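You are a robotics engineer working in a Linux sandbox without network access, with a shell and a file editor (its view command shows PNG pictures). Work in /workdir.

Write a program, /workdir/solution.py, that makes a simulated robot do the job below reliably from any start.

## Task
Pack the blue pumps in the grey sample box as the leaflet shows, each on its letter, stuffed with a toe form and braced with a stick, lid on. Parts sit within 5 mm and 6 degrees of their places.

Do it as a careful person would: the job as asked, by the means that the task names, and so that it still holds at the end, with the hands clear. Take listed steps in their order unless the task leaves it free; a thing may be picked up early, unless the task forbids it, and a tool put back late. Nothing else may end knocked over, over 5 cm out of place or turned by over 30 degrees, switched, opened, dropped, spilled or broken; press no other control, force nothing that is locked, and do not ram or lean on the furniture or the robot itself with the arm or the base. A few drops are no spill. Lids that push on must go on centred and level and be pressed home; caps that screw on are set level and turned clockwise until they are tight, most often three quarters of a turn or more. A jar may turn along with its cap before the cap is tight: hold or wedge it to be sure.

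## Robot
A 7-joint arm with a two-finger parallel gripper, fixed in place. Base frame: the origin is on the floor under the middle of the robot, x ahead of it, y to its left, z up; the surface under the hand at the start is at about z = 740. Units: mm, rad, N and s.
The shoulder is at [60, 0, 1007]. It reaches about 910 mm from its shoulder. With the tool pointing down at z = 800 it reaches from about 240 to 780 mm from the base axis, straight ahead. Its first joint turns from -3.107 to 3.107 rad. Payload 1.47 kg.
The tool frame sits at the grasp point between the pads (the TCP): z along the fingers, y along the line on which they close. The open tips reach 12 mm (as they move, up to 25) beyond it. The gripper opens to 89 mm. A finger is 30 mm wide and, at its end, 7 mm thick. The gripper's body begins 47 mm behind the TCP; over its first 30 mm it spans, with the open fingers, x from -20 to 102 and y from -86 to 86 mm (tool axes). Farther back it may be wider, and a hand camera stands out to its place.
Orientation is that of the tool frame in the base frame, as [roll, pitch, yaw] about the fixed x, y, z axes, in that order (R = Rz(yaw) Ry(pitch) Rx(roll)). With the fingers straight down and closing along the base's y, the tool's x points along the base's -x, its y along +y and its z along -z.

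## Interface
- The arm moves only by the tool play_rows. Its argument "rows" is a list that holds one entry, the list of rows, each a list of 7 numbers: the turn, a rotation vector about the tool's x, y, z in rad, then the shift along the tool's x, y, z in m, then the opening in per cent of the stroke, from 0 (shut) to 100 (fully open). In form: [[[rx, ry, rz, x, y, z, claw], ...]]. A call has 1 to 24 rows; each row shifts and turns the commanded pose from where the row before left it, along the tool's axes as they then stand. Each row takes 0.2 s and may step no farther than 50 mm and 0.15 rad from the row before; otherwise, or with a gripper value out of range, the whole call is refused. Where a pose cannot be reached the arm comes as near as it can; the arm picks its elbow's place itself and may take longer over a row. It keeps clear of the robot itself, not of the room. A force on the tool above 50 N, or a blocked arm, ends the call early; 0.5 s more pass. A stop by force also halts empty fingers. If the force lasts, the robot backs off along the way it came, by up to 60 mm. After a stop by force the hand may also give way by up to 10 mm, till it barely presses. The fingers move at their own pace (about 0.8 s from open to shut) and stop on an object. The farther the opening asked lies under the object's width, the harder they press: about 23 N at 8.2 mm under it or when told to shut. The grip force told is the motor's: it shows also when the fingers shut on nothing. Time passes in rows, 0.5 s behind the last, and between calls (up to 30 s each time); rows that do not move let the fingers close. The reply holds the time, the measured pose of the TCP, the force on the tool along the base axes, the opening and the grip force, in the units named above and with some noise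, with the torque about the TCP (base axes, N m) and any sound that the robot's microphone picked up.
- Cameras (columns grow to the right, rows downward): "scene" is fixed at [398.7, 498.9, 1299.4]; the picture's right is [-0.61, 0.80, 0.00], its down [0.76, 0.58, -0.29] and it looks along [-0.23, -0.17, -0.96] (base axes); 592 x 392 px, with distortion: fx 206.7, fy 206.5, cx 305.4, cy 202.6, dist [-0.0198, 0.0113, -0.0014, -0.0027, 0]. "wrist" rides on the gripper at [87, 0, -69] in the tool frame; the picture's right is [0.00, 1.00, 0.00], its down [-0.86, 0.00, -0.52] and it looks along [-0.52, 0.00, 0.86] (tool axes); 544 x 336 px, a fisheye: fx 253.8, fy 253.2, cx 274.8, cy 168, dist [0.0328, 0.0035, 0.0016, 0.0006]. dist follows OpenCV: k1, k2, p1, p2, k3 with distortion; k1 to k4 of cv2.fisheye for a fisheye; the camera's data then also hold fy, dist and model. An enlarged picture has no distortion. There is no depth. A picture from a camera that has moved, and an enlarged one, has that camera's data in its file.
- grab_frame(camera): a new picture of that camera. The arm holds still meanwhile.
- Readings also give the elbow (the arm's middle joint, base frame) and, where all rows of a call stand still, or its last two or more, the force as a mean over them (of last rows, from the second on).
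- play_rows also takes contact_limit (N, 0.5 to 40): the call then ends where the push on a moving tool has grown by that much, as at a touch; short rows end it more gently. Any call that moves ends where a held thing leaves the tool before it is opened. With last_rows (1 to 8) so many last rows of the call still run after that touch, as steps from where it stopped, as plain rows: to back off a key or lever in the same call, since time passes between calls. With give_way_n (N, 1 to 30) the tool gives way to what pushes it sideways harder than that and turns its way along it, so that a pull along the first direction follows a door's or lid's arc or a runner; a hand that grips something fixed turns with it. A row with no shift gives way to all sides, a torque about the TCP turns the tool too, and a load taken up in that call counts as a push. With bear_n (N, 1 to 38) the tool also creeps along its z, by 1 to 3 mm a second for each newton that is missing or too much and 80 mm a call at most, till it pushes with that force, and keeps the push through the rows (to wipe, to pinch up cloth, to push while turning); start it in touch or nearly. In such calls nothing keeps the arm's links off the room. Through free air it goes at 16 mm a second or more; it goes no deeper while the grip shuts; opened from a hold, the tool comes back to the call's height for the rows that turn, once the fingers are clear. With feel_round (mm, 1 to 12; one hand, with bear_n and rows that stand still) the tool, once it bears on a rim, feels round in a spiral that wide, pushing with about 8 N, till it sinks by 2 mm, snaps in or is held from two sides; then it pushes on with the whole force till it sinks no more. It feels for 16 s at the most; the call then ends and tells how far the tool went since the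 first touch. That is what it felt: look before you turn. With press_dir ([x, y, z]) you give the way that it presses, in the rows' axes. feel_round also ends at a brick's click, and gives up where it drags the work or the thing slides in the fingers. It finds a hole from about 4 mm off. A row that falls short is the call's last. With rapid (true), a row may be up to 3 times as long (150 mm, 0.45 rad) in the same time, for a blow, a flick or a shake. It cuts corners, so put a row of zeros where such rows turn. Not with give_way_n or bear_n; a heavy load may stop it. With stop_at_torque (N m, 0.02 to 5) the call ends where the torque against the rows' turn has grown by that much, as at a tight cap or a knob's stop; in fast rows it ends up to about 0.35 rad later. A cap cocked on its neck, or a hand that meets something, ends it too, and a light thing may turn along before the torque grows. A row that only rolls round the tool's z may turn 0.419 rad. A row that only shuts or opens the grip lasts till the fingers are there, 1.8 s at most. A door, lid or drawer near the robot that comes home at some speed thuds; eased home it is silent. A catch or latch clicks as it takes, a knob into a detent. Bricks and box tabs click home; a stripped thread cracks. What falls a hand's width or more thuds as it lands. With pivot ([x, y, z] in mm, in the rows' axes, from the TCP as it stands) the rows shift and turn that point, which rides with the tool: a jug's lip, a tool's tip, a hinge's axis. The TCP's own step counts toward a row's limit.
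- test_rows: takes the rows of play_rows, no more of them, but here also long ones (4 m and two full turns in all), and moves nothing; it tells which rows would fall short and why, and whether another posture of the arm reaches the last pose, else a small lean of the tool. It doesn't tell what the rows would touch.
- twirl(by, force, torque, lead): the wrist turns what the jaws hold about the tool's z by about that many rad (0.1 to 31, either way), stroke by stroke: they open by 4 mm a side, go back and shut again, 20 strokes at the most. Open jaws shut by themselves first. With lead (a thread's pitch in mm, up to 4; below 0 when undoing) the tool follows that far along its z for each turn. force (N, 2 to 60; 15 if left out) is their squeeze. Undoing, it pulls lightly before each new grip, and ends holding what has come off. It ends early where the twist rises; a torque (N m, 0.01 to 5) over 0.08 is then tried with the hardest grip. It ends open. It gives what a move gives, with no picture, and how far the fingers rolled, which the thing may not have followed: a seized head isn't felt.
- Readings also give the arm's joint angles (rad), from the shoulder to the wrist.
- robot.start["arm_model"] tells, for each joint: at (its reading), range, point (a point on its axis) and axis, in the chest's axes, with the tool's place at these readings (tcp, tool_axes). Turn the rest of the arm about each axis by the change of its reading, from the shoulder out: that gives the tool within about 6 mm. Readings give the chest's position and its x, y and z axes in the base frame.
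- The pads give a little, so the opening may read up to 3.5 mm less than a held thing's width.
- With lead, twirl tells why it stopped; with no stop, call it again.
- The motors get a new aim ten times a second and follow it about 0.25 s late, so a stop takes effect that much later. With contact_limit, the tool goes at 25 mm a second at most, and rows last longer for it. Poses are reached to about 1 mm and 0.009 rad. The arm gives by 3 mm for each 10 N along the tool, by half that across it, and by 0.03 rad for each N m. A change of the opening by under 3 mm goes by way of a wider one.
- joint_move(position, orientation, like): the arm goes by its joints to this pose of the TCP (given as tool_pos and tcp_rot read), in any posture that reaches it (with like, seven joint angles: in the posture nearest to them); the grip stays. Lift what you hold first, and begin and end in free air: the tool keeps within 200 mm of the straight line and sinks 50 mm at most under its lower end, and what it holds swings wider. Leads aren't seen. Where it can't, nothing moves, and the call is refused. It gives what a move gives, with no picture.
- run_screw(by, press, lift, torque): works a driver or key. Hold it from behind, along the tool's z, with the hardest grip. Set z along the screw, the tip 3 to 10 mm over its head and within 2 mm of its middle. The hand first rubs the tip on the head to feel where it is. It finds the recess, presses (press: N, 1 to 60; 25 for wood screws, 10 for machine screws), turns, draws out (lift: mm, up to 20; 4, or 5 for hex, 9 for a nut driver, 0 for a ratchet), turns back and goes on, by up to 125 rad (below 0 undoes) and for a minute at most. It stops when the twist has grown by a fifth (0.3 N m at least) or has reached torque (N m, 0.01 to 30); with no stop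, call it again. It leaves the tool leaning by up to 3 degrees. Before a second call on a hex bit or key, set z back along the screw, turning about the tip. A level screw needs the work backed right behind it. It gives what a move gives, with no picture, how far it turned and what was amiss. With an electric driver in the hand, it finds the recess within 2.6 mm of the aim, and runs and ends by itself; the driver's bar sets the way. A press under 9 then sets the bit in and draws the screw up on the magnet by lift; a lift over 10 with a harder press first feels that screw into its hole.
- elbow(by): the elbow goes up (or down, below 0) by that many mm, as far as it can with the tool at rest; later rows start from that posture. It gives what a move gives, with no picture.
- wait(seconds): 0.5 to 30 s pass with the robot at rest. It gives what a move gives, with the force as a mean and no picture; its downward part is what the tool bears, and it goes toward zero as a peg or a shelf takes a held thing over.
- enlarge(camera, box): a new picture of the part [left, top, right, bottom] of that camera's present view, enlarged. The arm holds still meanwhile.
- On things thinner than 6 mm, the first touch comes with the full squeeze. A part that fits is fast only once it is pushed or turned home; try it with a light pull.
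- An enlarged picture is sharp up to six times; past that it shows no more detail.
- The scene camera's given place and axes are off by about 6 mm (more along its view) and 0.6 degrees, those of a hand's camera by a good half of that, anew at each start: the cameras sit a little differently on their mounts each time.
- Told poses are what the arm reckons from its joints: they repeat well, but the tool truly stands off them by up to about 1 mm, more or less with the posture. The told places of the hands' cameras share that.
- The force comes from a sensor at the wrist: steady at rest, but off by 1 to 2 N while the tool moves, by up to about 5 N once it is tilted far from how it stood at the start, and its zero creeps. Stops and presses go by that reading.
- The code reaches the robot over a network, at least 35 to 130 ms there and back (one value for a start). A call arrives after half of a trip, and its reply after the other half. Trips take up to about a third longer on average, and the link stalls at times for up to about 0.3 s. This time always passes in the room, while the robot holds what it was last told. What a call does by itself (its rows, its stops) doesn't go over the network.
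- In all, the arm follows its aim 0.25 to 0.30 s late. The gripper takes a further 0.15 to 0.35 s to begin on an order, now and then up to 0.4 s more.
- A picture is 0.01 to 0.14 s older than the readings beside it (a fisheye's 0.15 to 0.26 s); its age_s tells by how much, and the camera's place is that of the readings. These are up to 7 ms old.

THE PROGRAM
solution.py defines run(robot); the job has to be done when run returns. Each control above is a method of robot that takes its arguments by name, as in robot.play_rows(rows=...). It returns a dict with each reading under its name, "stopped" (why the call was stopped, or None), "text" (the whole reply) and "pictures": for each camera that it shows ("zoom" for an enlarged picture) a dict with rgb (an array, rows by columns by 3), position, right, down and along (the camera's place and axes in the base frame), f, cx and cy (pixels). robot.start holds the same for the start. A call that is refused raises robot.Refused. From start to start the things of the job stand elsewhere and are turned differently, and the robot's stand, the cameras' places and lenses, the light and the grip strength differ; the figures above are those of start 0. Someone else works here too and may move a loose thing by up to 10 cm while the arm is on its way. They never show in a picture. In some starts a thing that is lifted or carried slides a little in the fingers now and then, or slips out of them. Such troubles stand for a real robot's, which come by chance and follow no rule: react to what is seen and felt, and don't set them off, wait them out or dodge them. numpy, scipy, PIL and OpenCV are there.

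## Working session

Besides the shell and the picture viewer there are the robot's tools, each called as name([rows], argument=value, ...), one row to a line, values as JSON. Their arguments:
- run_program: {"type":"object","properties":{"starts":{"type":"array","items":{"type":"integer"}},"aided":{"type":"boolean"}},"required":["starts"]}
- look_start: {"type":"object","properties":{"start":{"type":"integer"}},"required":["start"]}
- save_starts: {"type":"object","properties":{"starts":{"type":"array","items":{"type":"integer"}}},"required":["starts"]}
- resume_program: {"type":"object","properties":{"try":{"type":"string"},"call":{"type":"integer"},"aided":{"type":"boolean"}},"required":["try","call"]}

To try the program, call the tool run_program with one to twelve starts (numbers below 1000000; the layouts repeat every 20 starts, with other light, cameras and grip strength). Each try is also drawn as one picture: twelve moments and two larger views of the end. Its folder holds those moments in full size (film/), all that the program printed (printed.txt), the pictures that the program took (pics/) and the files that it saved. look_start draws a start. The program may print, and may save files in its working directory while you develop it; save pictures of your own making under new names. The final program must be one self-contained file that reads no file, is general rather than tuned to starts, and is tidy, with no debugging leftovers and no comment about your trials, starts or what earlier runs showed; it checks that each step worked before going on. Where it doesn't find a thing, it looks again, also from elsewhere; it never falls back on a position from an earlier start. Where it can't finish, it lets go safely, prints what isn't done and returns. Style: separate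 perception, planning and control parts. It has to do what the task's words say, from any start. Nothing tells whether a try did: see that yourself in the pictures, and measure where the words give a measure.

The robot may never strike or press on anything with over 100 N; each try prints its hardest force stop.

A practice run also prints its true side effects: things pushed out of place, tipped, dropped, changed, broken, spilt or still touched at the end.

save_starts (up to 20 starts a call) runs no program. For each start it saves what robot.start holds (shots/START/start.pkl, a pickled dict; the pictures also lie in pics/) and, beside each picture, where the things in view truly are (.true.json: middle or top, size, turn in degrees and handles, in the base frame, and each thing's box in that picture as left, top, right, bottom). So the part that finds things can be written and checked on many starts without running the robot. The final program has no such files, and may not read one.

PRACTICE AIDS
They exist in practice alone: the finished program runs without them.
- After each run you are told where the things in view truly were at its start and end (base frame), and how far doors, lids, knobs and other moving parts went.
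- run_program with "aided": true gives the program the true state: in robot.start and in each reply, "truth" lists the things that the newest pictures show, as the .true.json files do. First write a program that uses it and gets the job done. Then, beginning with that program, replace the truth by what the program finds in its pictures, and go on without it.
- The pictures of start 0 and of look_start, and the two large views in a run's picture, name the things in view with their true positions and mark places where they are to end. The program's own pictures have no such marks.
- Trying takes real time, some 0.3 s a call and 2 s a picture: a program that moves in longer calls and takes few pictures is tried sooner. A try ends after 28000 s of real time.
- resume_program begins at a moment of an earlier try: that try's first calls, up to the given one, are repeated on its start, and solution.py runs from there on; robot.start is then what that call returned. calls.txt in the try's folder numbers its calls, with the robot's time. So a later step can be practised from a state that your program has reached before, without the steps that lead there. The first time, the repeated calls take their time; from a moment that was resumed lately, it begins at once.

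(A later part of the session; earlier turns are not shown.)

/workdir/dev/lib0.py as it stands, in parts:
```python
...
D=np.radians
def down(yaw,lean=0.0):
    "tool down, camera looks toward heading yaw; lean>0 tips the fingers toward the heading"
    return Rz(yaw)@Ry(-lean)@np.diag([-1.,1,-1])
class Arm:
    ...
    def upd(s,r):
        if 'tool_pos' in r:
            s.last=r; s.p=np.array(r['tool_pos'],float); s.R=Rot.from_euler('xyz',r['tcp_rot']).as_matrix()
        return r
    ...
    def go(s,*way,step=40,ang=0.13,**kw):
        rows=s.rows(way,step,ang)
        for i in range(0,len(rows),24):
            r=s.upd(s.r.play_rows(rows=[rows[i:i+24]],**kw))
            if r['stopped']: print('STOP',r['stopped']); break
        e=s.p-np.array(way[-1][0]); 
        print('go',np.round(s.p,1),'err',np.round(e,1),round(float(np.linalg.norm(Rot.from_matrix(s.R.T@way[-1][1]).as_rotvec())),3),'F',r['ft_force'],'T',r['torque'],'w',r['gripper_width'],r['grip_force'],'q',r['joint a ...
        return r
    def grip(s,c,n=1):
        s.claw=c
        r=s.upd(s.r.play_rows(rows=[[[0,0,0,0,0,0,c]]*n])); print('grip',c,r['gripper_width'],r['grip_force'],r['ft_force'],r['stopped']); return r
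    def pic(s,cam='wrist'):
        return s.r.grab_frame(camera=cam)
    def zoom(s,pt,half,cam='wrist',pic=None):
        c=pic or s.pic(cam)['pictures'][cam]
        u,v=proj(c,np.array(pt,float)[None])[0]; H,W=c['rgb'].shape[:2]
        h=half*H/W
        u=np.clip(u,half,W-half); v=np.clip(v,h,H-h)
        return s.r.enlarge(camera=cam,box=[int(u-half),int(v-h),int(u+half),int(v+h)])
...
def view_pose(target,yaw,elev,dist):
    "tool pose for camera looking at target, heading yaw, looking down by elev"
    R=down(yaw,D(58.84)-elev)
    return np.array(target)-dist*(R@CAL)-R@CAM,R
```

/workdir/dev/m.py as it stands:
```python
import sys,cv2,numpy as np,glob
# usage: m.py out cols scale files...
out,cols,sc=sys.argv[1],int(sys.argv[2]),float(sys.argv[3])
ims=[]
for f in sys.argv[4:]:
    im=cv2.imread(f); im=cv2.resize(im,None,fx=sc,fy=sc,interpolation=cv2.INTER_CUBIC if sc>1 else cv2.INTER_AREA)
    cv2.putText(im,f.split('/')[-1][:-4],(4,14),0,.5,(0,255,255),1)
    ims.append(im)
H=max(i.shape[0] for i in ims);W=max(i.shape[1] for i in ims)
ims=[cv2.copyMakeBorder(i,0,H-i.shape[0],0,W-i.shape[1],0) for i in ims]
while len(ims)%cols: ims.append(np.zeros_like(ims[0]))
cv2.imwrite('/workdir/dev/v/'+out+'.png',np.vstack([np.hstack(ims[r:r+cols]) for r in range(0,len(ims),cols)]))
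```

View /workdir/dev/v/a.png

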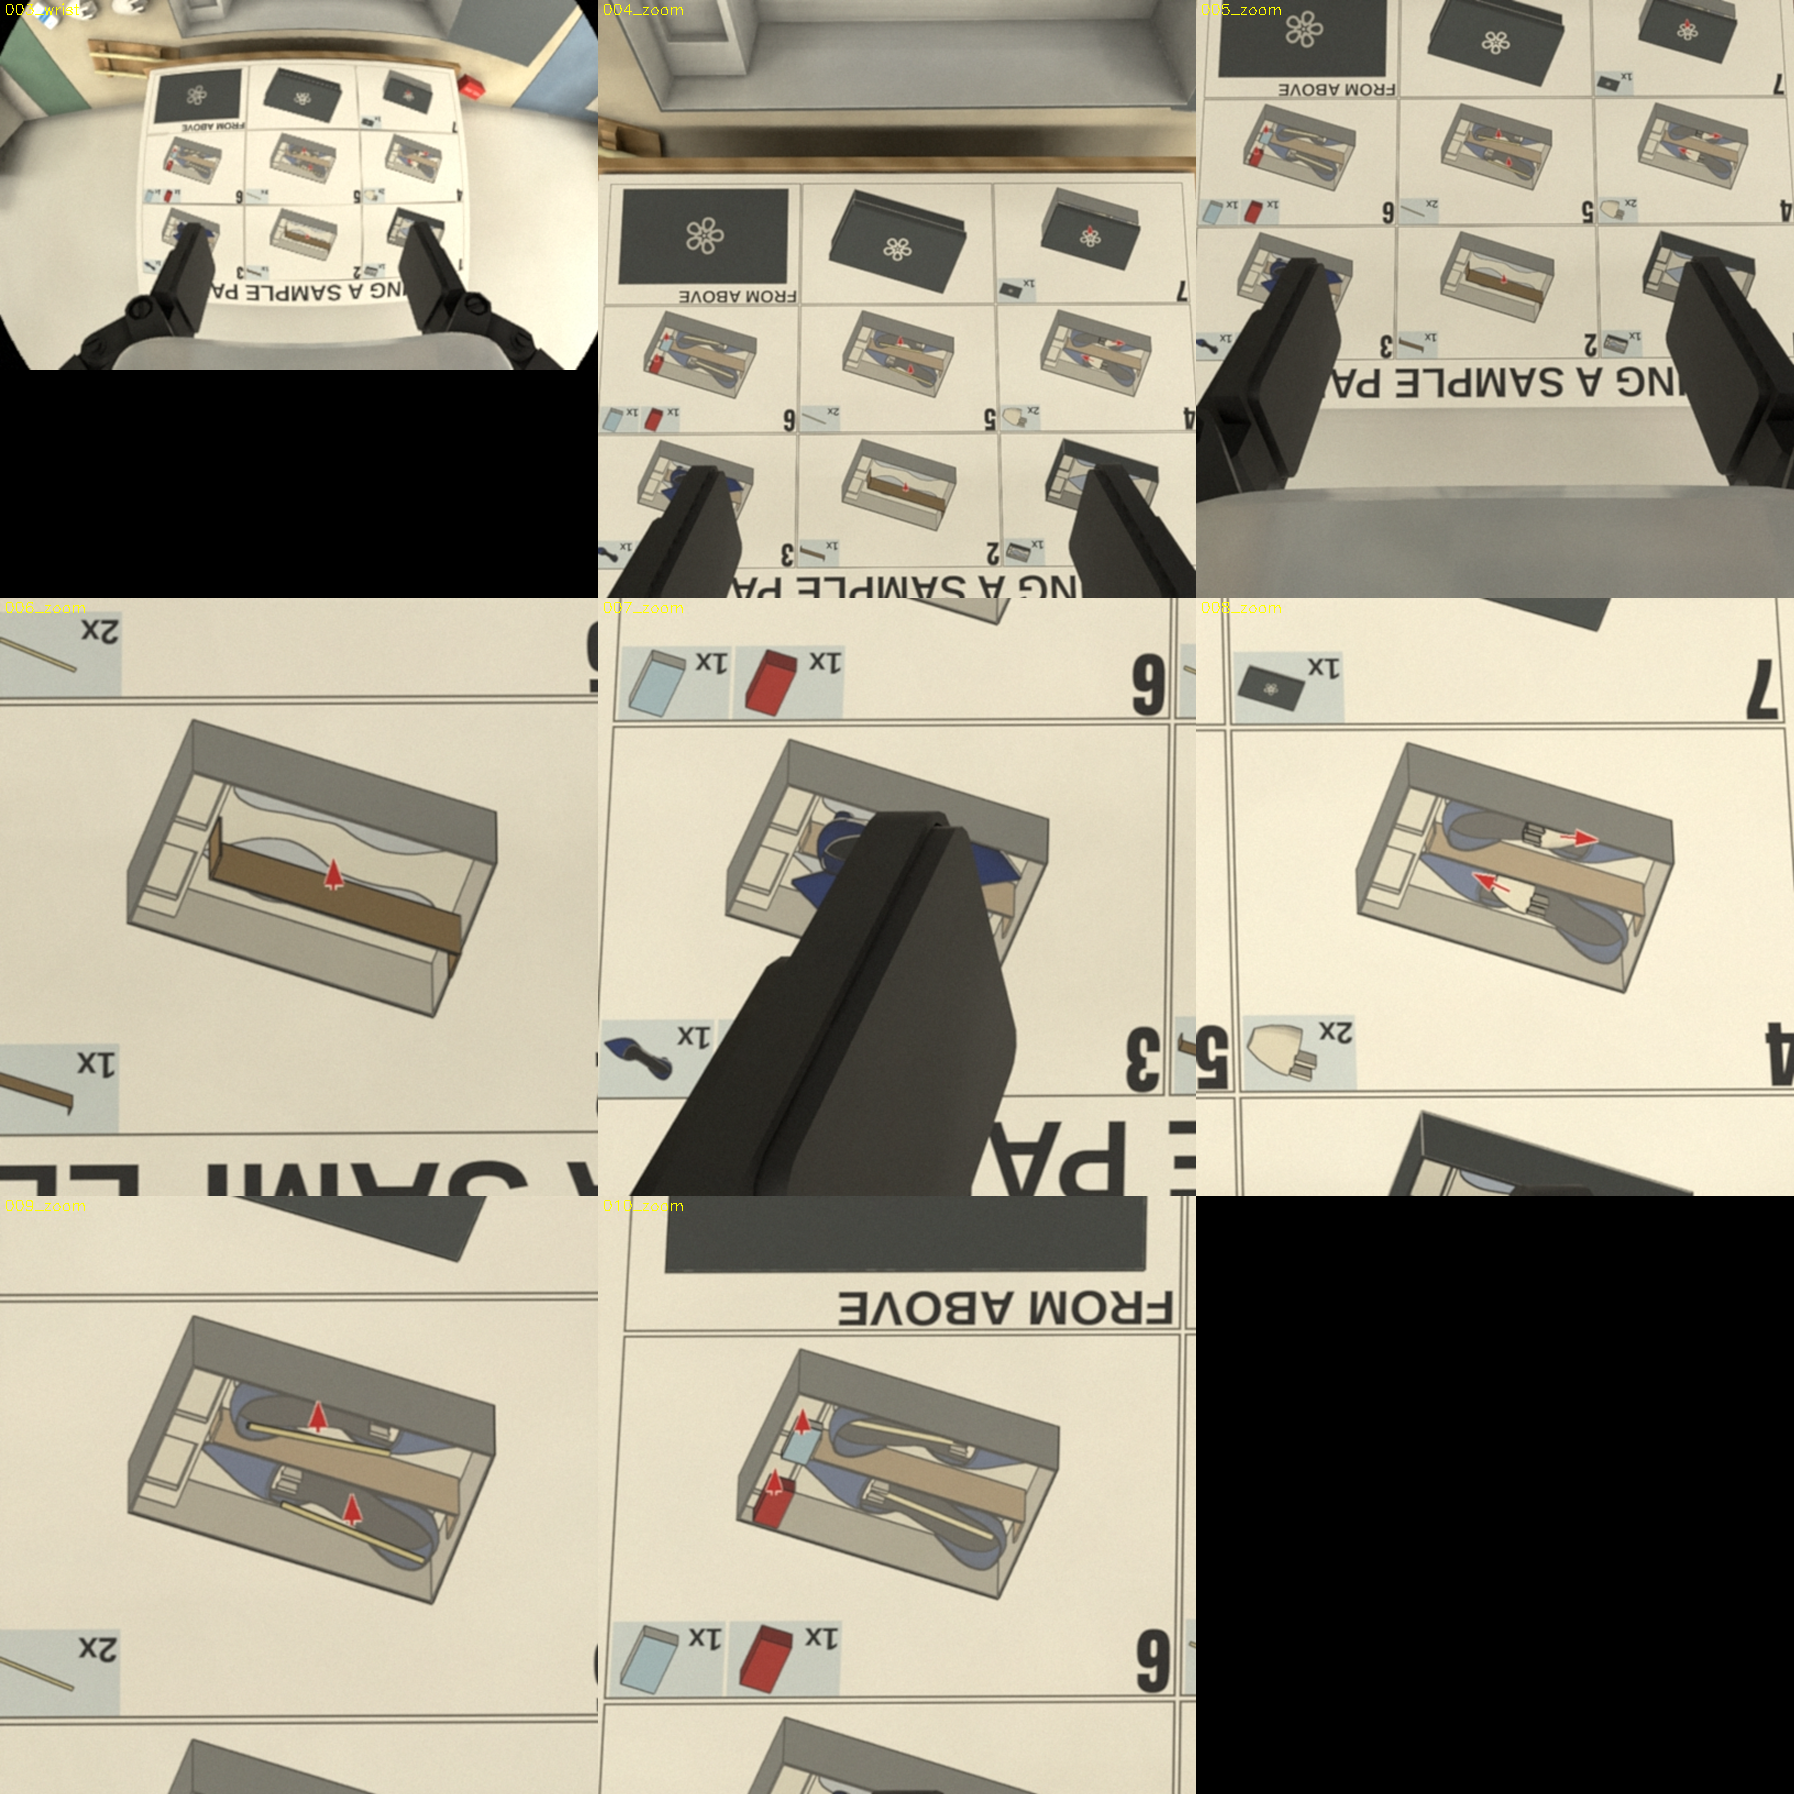

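View /workdir/dev/v/b.png

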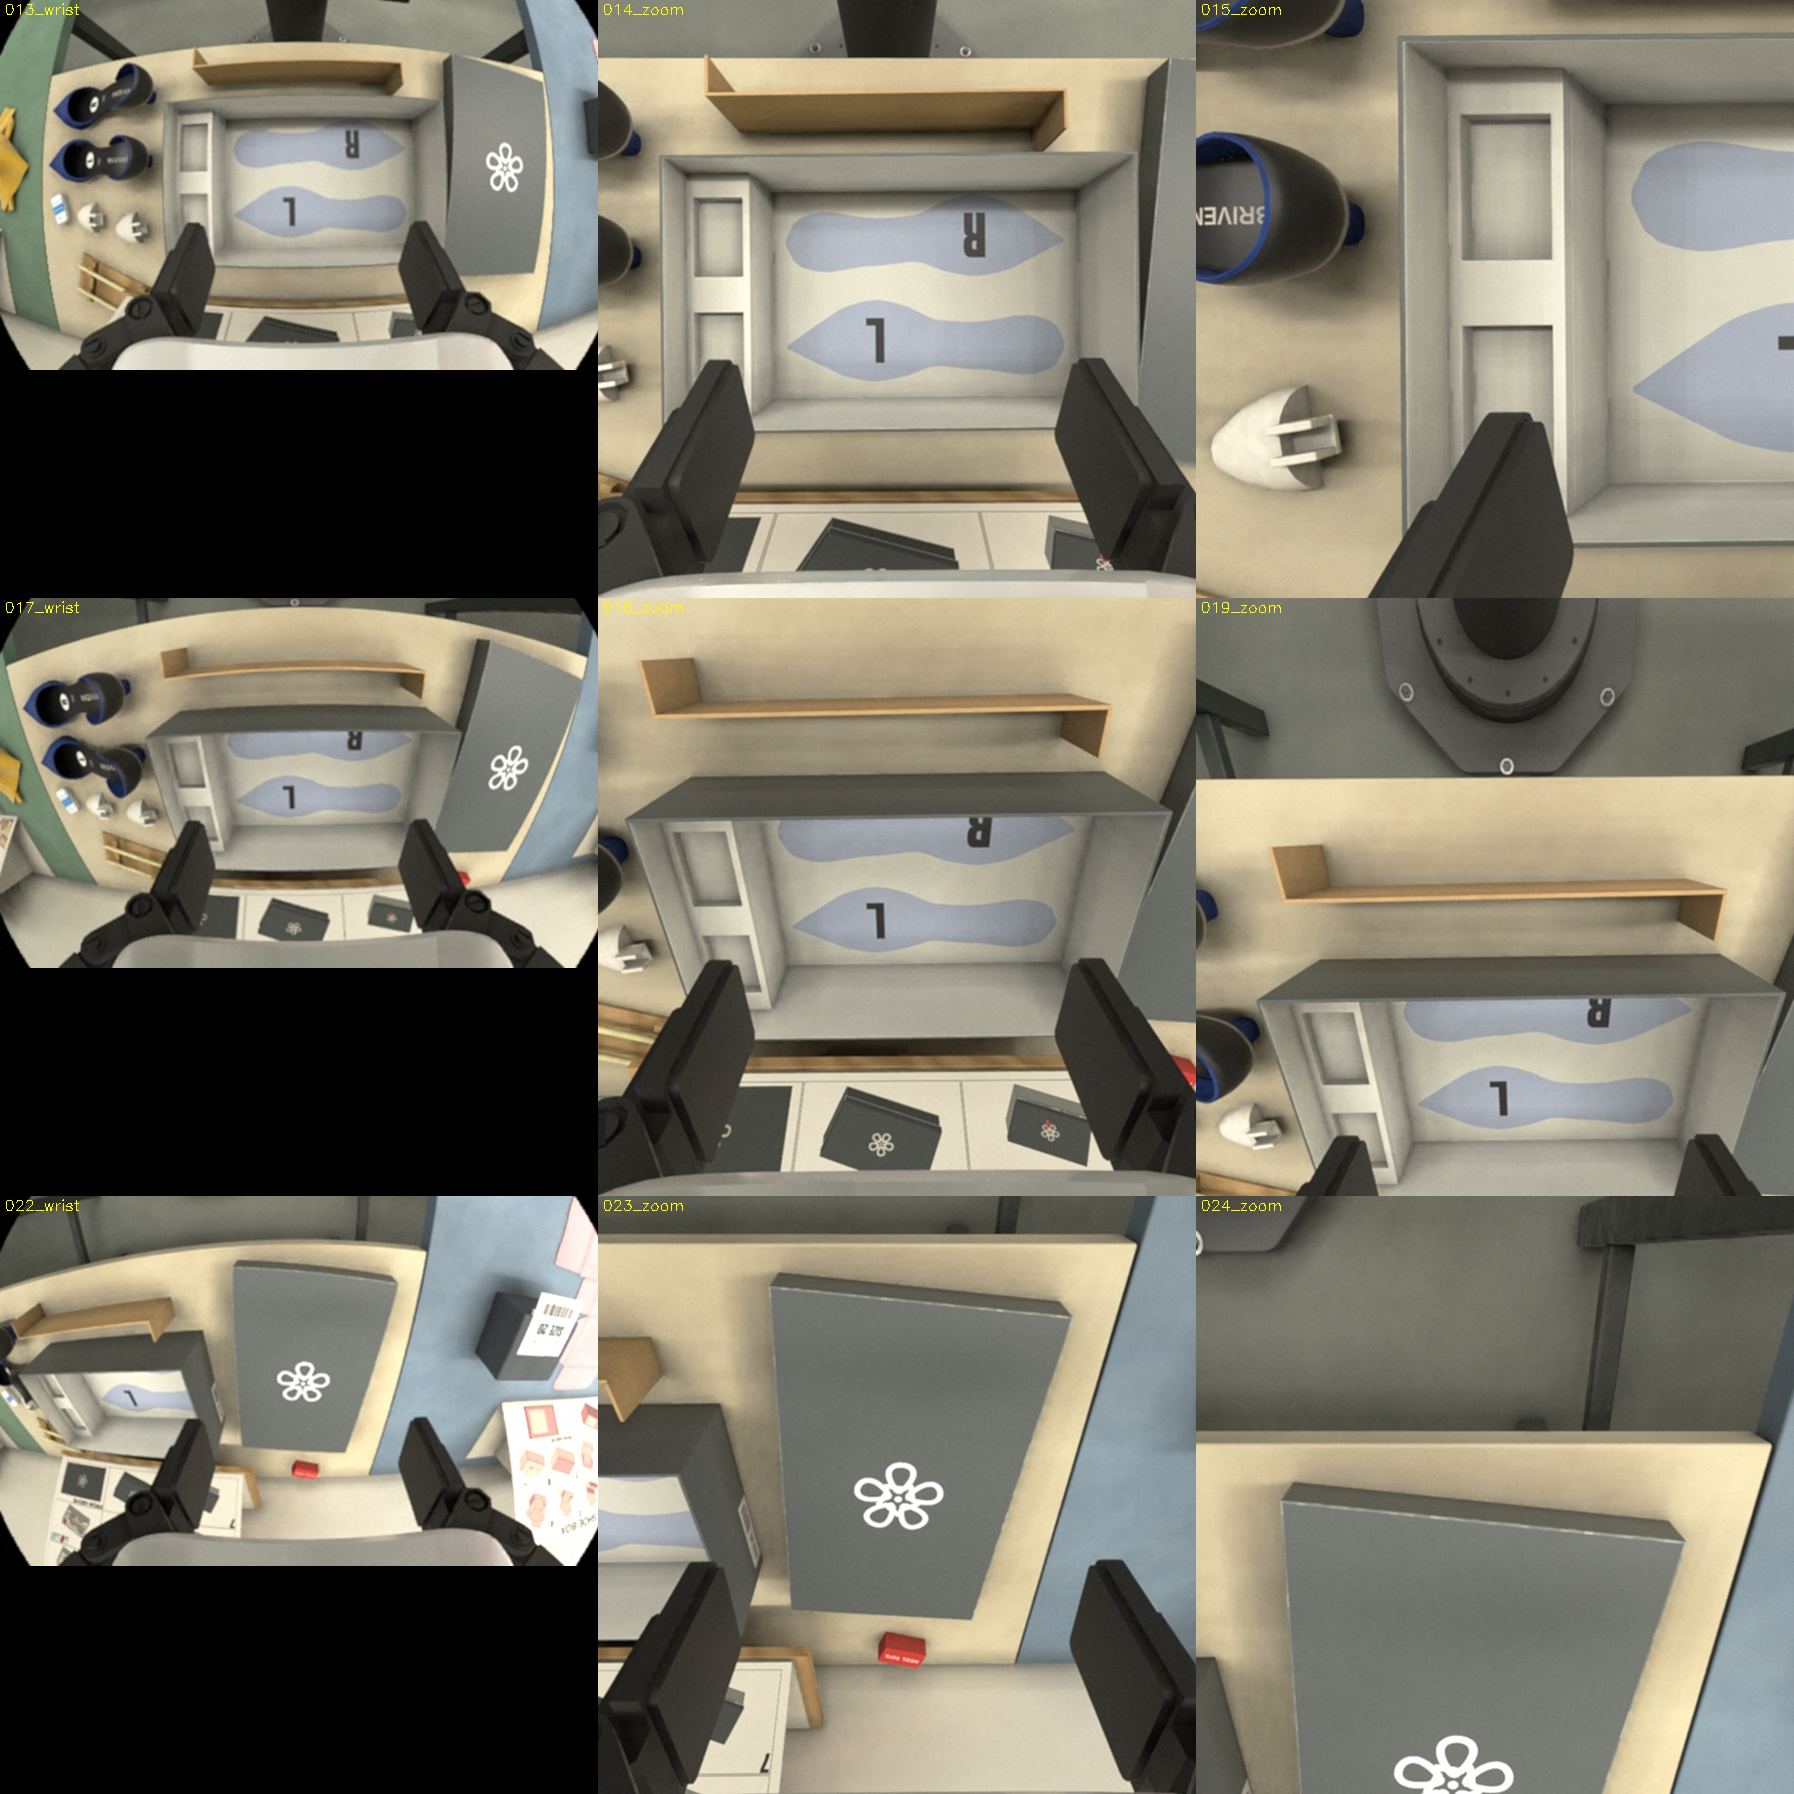

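View /workdir/dev/v/c.png

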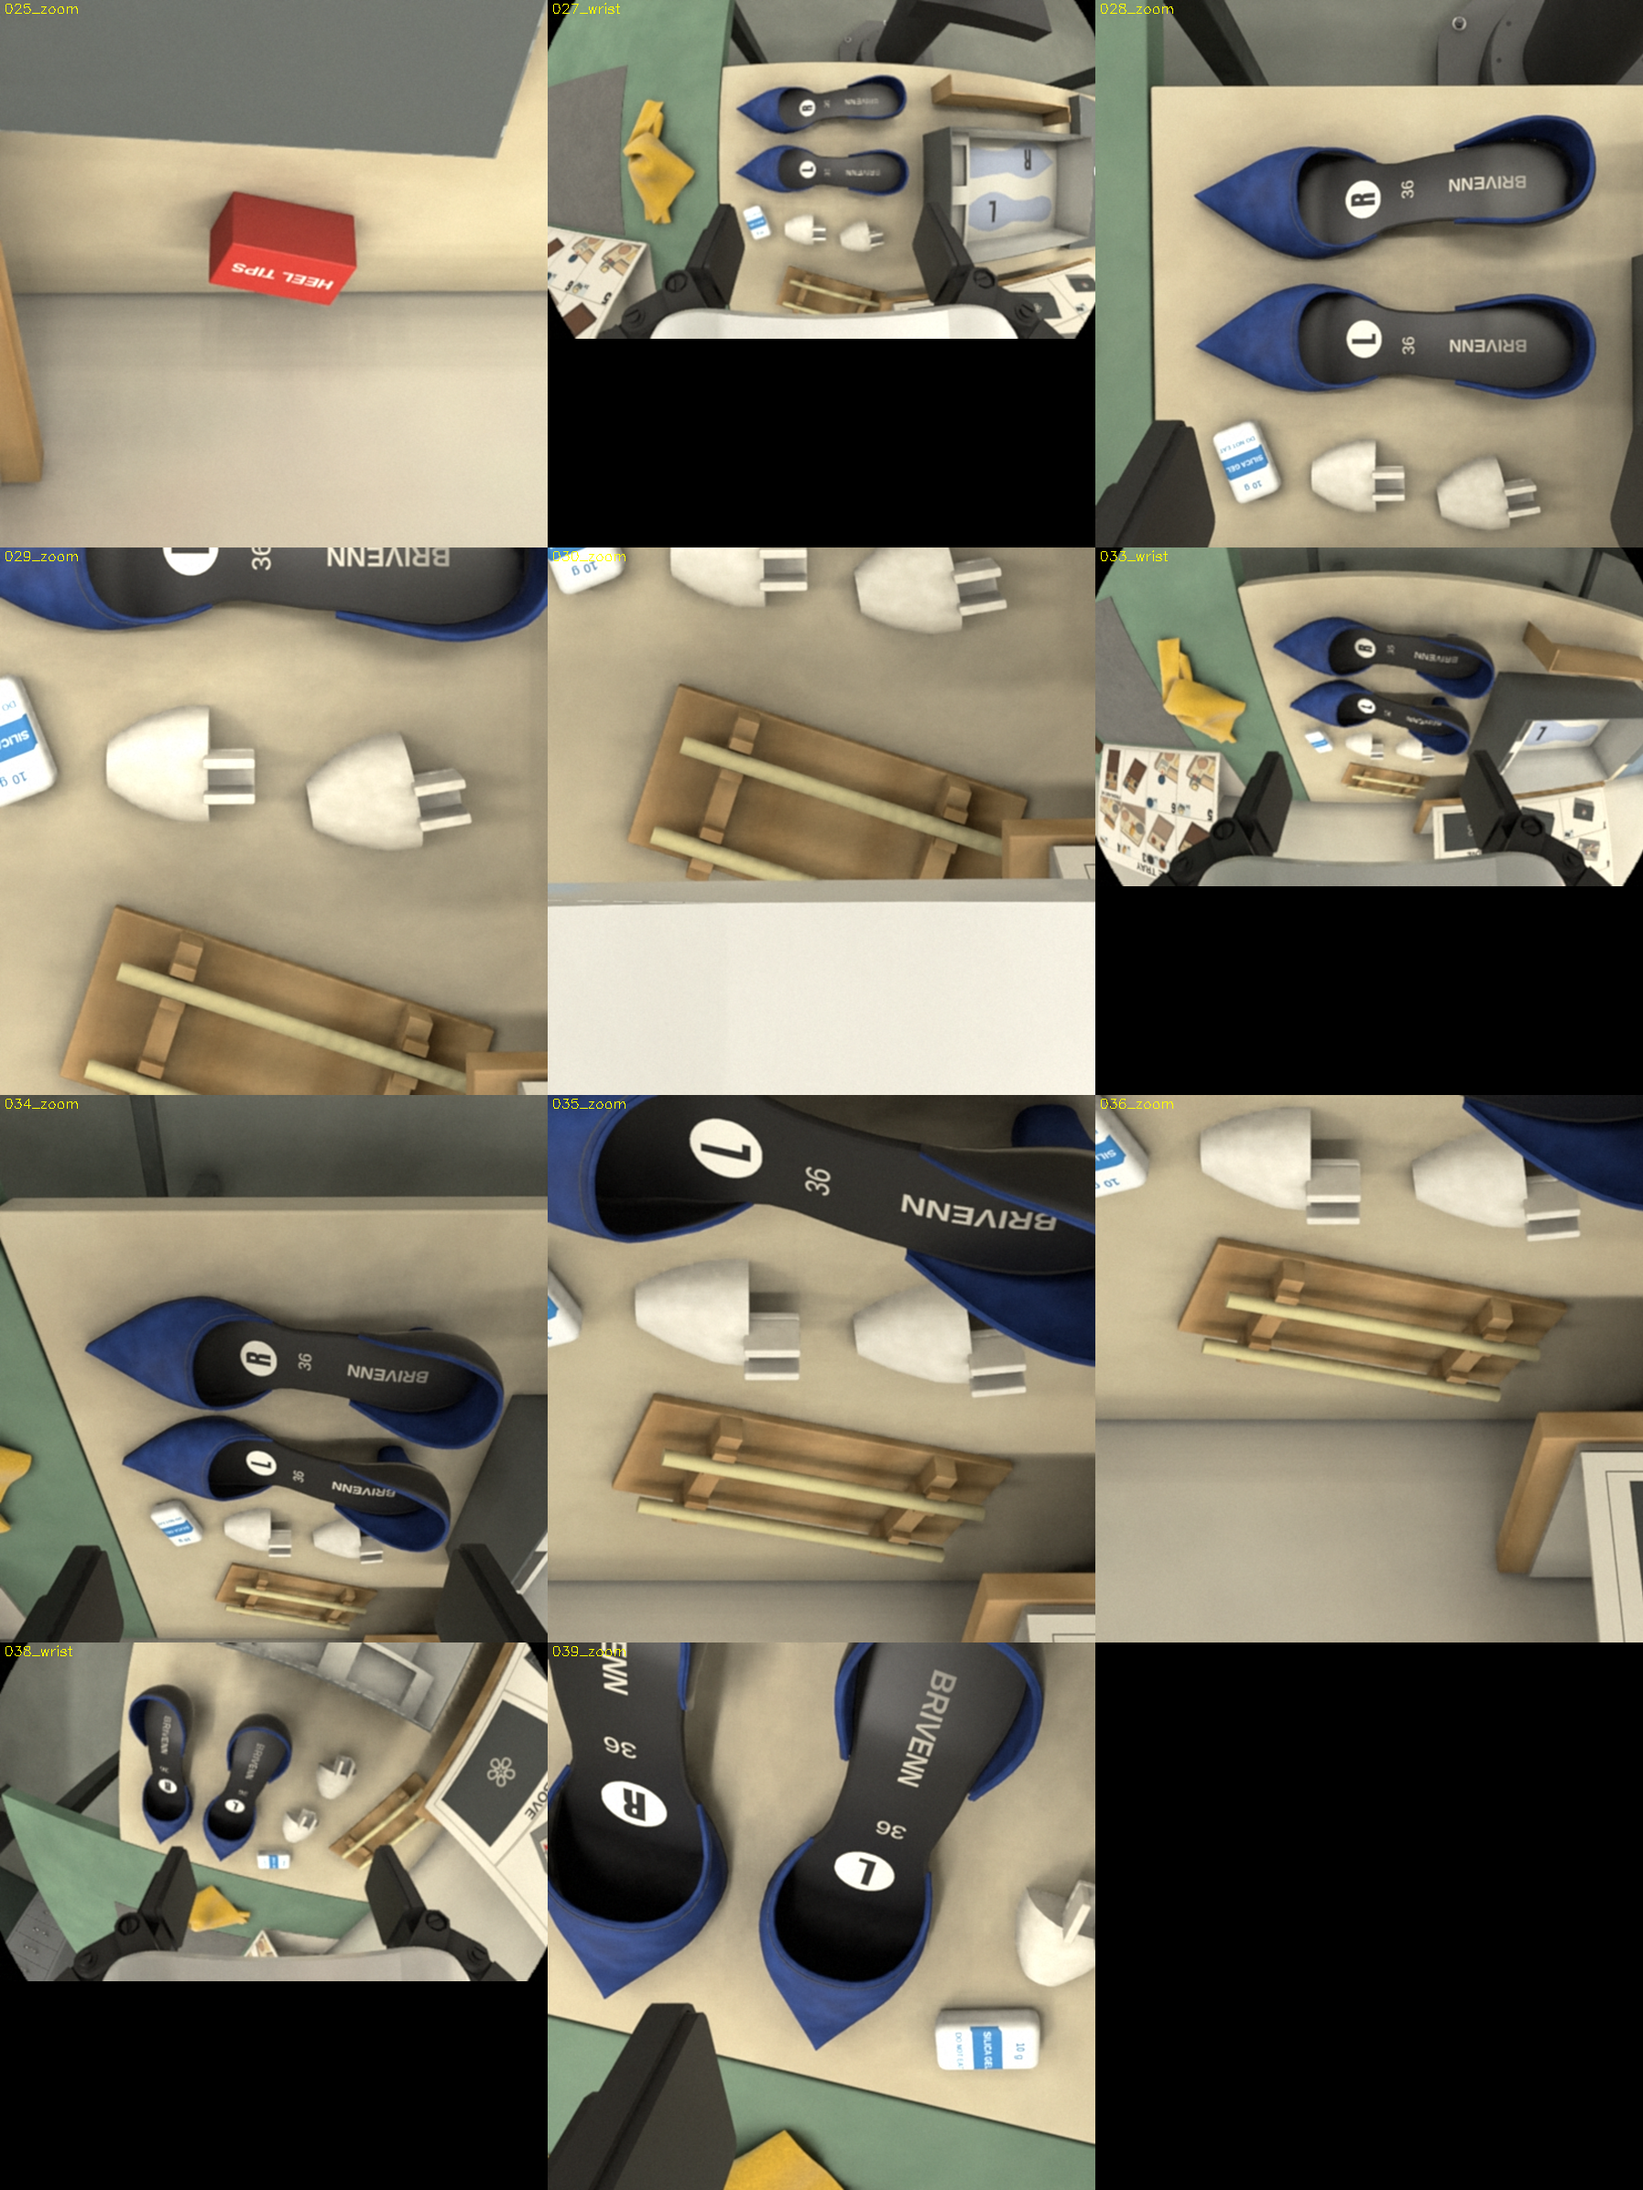

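```bash
cd /workdir
cat >> dev/lib0.py <<'E'
def home(a,p,yaw):
    q1=np.arctan2(p[1],p[0]-60); q7=(q1-yaw+2*np.pi)%(2*np.pi)-np.pi
    e=Rot.from_matrix(down(yaw)).as_euler('xyz')
    r=a.upd(a.r.joint_move(position=[float(v) for v in p],orientation=[float(v) for v in e],like=[float(q1),-0.2,0,2.0,0,1.3,float(q7)])); print('home',r['tool_pos'],r['joint angles'],r['stopped']); return r
def shot(a,target,yaw,elev,dist,half,off=0):
    "camera aimed a bit so target lies above the fingers"
    p,R=view_pose(target,D(yaw),D(elev),dist)
    p=p+R@np.array([-0.8557,0,-0.5174])*off
    a.go((p,R)); a.r.wait(seconds=0.5); c=a.pic()['pictures']['wrist']
    for h in np.atleast_1d(half): a.zoom(target,h,pic=c)
    return c
E
cat > dev/e2.py <<'E'
def run(robot):
    a=Arm(robot)
    home(a,[450,-100,1050],D(-90))
    B=[505,15,780]
    for yaw,el,d in ((-90,90,380),(-90,65,360),(-140,75,380),(-180,80,380),(-230,75,380),(-270,65,360),(-270,90,380)):
        shot(a,B,yaw,el,d,130,30)
    S=[425,-314,770]
    for yaw,el,d in ((-270,90,360),(-270,60,340),(-270,38,340),(-225,45,340),(-180,60,340),(-180,88,360),(-135,50,340),(-90,45,340),(-90,65,340),(-90,90,360)):
        c=shot(a,S,yaw,el,d,105,30); a.zoom([568,-290,755],60,pic=c)
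    for yaw,el,d in ((-60,55,330),(-60,35,330),(-40,20,300),(-40,8,300)):
        c=shot(a,[379,-314,775],yaw,el,d,115,20); a.zoom([568,-290,755],50,pic=c)
    a.go(([400,-300,1050],down(D(-90))))
    for claw in (100,50,0):
        a.grip(claw,5)
        for R in (down(D(-90),D(45)),):
            a.go(([400,-340,1050],R)); a.zoom(a.p-R[:,2]*50,90,'scene')
        a.pic()
    a.go(([400,-300,1050],down(D(-90))))
    a.grip(100,5)
    a.go(([400,-100,1100],down(D(-90))),([400,0,1100],down(D(-180),D(40))))
    a.pic(); a.pic('scene')
E
cat dev/lib0.py dev/e2.py > solution.py
```

```text
(no output)
```

run_program(starts=[16], aided=true)

```text
start 16: the program ran to its end; ended at 94 s after 120 calls; force stops 0; side effects: none; picture: runs/005_start16/film.png
truly, at the start (base frame, mm): sample box middle [505.0, 15.0, 787.0], turned -90.0 degrees; sample box lid middle [486.0, 314.0, 756.0], turned -6.0 degrees; box divider middle [361.0, 6.0, 775.0], turned -89.0 degrees; left blue pump middle [468.0, -314.0, 781.0], turned -180.0 degrees; pulp toe form middle [575.0, -245.0, 755.0], turned -170.0 degrees; shoe stick middle [666.0, -283.0, 759.0], turned 161.0 degrees; right blue pump middle [379.0, -314.0, 781.0], turned -180.0 degrees; pulp toe form middle [562.0, -329.0, 755.0], turned -180.0 degrees; shoe stick middle [706.0, -297.0, 759.0], turned 161.0 degrees; drying sachet middle [550.0, -403.0, 748.0], turned -69.0 degrees; heel tip carton middle [744.0, 319.0, 752.0], turned 160.0 degrees; leaflet middle [722.0, 0.0, 963.0], turned -90.0 degrees; stick rest middle [685.0, -290.0, 750.0], turned -109.0 degrees
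truly, at the end (base frame, mm): sample box middle [505.0, 15.0, 787.0], turned -90.0 degrees; sample box lid middle [486.0, 314.0, 756.0], turned -6.0 degrees; box divider middle [361.0, 6.0, 775.0], turned -89.0 degrees; left blue pump middle [468.0, -314.0, 781.0], turned -180.0 degrees; pulp toe form middle [575.0, -245.0, 755.0], turned -170.0 degrees; shoe stick middle [666.0, -283.0, 759.0], turned 161.0 degrees; right blue pump middle [379.0, -314.0, 781.0], turned -180.0 degrees; pulp toe form middle [562.0, -329.0, 755.0], turned -180.0 degrees; shoe stick middle [706.0, -297.0, 759.0], turned 161.0 degrees; drying sachet middle [550.0, -403.0, 748.0], turned -69.0 degrees; leaflet middle [722.0, 0.0, 963.0], turned -90.0 degrees
4, 0.1, -0.8] T [-0.02, -0.09, -0.01] w 88.9 0.1 q [-1.126, -0.361, 0.136, 2.34, 0.588, 0.942, -1.286]
go [ 494.7 -244.   994.8] err [-0.3  0.  -0.1] 0.005 F [-0.2, -0.4, 0.1] T [0.06, -0.04, 0.0] w 88.9 0.1 q [-0.895, 0.133, 0.476, 1.812, -0.209, 1.274, -1.138]
go [ 424.1 -195.5  984.9] err [-0.9  0.3 -0.5] 0.006 F [-0.4, 0.0, 0.2] T [0.01, -0.04, 0.01] w 88.9 0.0 q [-0.89, -0.305, 0.464, 2.309, -0.101, 1.007, -1.962]
go [ 425.4 -276.9 1013.5] err [ 0.4 -0.3  0.6] 0.006 F [-0.2, 0.0, -0.4] T [0.02, 0.0, 0.0] w 88.9 0.0 q [-0.955, -0.007, 0.264, 1.902, 0.089, 1.319, -2.29]
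go [ 425.3 -382.7 1026.3] err [0.3 0.  0.4] 0.004 F [0.2, -0.3, -0.3] T [0.05, 0.03, 0.02] w 88.9 0.2 q [-1.073, 0.616, 0.187, 1.038, 0.236, 1.92, -2.428]
go [ 338.4 -242.8  993.5] err [ 0.1  0.7 -0.3] 0.008 F [-0.1, -0.3, 0.2] T [0.06, -0.01, 0.0] w 88.9 0.1 q [-1.018, -0.428, 0.278, 2.379, 0.098, 1.108, -2.899]
go [ 303.4 -182.4  953. ] err [0.1 0.5 0.3] 0.007 F [-0.2, -0.5, -0.7] T [0.03, -0.05, 0.03] w 88.9 0.0 q [-0.82, -0.944, 0.302, 2.916, 0.101, 0.768, -2.744]
go [ 265.3 -202.6  909.7] err [11.9  6.  12.5] 0.092 F [-0.6, 0.3, -0.5] T [-0.06, -0.09, 0.0] w 88.9 0.1 q [-0.11, -1.672, -1.014, 3.163, -1.414, 1.176, -2.395]
go [ 264.5 -203.9  908.3] err [27.9 -9.4 47.9] 0.273 F [-0.4, -0.2, -0.2] T [0.01, -0.06, 0.04] w 88.9 0.0 q [0.009, -1.89, -1.105, 3.159, -1.531, 1.426, -2.377]
go [ 400.  -299.6 1050.5] err [0.  0.4 0.5] 0.002 F [-0.6, 0.1, -0.5] T [-0.02, -0.08, 0.0] w 88.9 0.1 q [1.058, -0.904, -1.19, 1.833, -0.827, 1.693, -1.641]
grip 100 88.9 0.0 [0.0, -0.2, 0.0] None
go [ 400.  -340.5 1050. ] err [ 0.  -0.5  0. ] 0.006 F [-0.5, -0.1, -0.2] T [-0.02, -0.05, 0.05] w 88.9 0.0 q [0.841, -0.742, -1.035, 2.25, -1.414, 1.494, -1.368]
grip 50 44.8 0.0 [-0.3, 0.2, -0.2] None
go [ 400.  -340.2 1049.8] err [ 0.  -0.2 -0.2] 0.004 F [-0.3, -0.4, -0.2] T [0.02, -0.03, 0.02] w 44.8 0.0 q [0.838, -0.74, -1.033, 2.255, -1.421, 1.494, -1.363]
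grip 0 0.0 21.8 [-0.3, -0.4, 0.0] None
go [ 400.1 -340.2 1049.8] err [ 0.1 -0.2 -0.2] 0.004 F [0.0, -0.1, -0.1] T [0.0, 0.01, 0.0] w 0.0 21.7 q [0.838, -0.74, -1.033, 2.255, -1.421, 1.494, -1.363]
go [ 400.  -299.3 1050.5] err [0.  0.7 0.5] 0.005 F [0.0, 0.0, 0.0] T [0.0, 0.0, 0.0] w 0.0 21.8 q [1.058, -0.904, -1.192, 1.831, -0.822, 1.691, -1.646]
grip 100 88.9 0.1 [0.0, -0.2, -0.1] None
go [4.0000e+02 1.0000e-01 1.0999e+03] err [ 0.   0.1 -0.1] 0.006 F [0.0, 0.6, -0.1] T [-0.05, 0.01, 0.05] w 88.9 0.1 q [0.867, 0.236, -1.0, 1.513, 0.089, 2.194, -0.169]
```

```bash
cd /workdir; ls runs/005_start16/pics | grep png | tr '\n' ' '
```

```text
000_scene.png 000_wrist.png 005_wrist.png 006_zoom.png 010_wrist.png 011_zoom.png 014_wrist.png 015_zoom.png 019_wrist.png 020_zoom.png 023_wrist.png 024_zoom.png 028_wrist.png 029_zoom.png 032_wrist.png 033_zoom.png 037_wrist.png 038_zoom.png 039_zoom.png 042_wrist.png 043_zoom.png 044_zoom.png 048_wrist.png 049_zoom.png 050_zoom.png 053_wrist.png 054_zoom.png 055_zoom.png 059_wrist.png 060_zoom.png 061_zoom.png 064_wrist.png 065_zoom.png 066_zoom.png 070_wrist.png 071_zoom.png 072_zoom.png 075_wrist.png 076_zoom.png 077_zoom.png 081_wrist.png 082_zoom.png 083_zoom.png 086_wrist.png 087_zoom.png 088_zoom.png 092_wrist.png 093_zoom.png 094_zoom.png 097_wrist.png 098_zoom.png 099_zoom.png 103_wrist.png 104_zoom.png 105_zoom.png 108_wrist.png 109_zoom.png 110_zoom.png 115_scene.png 116_zoom.png 117_wrist.png 120_scene.png 121_zoom.png 122_wrist.png 125_scene.png 126_zoom.png 127_wrist.png 132_wrist.png 133_scene.png 
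```

```bash
cd /workdir; P=runs/005_start16/pics; python3 dev/m.py a 4 0.75 $P/0{49,54,60,71,76,93,98}_zoom.png $P/1{04,09,16,21,26}_zoom.png; python3 dev/m.py b 4 0.75 $P/0{44,50,55,66,72,77,82,88,94,99}_zoom.png $P/132_wrist.png $P/133_scene.png
```

```text
(no output)
```

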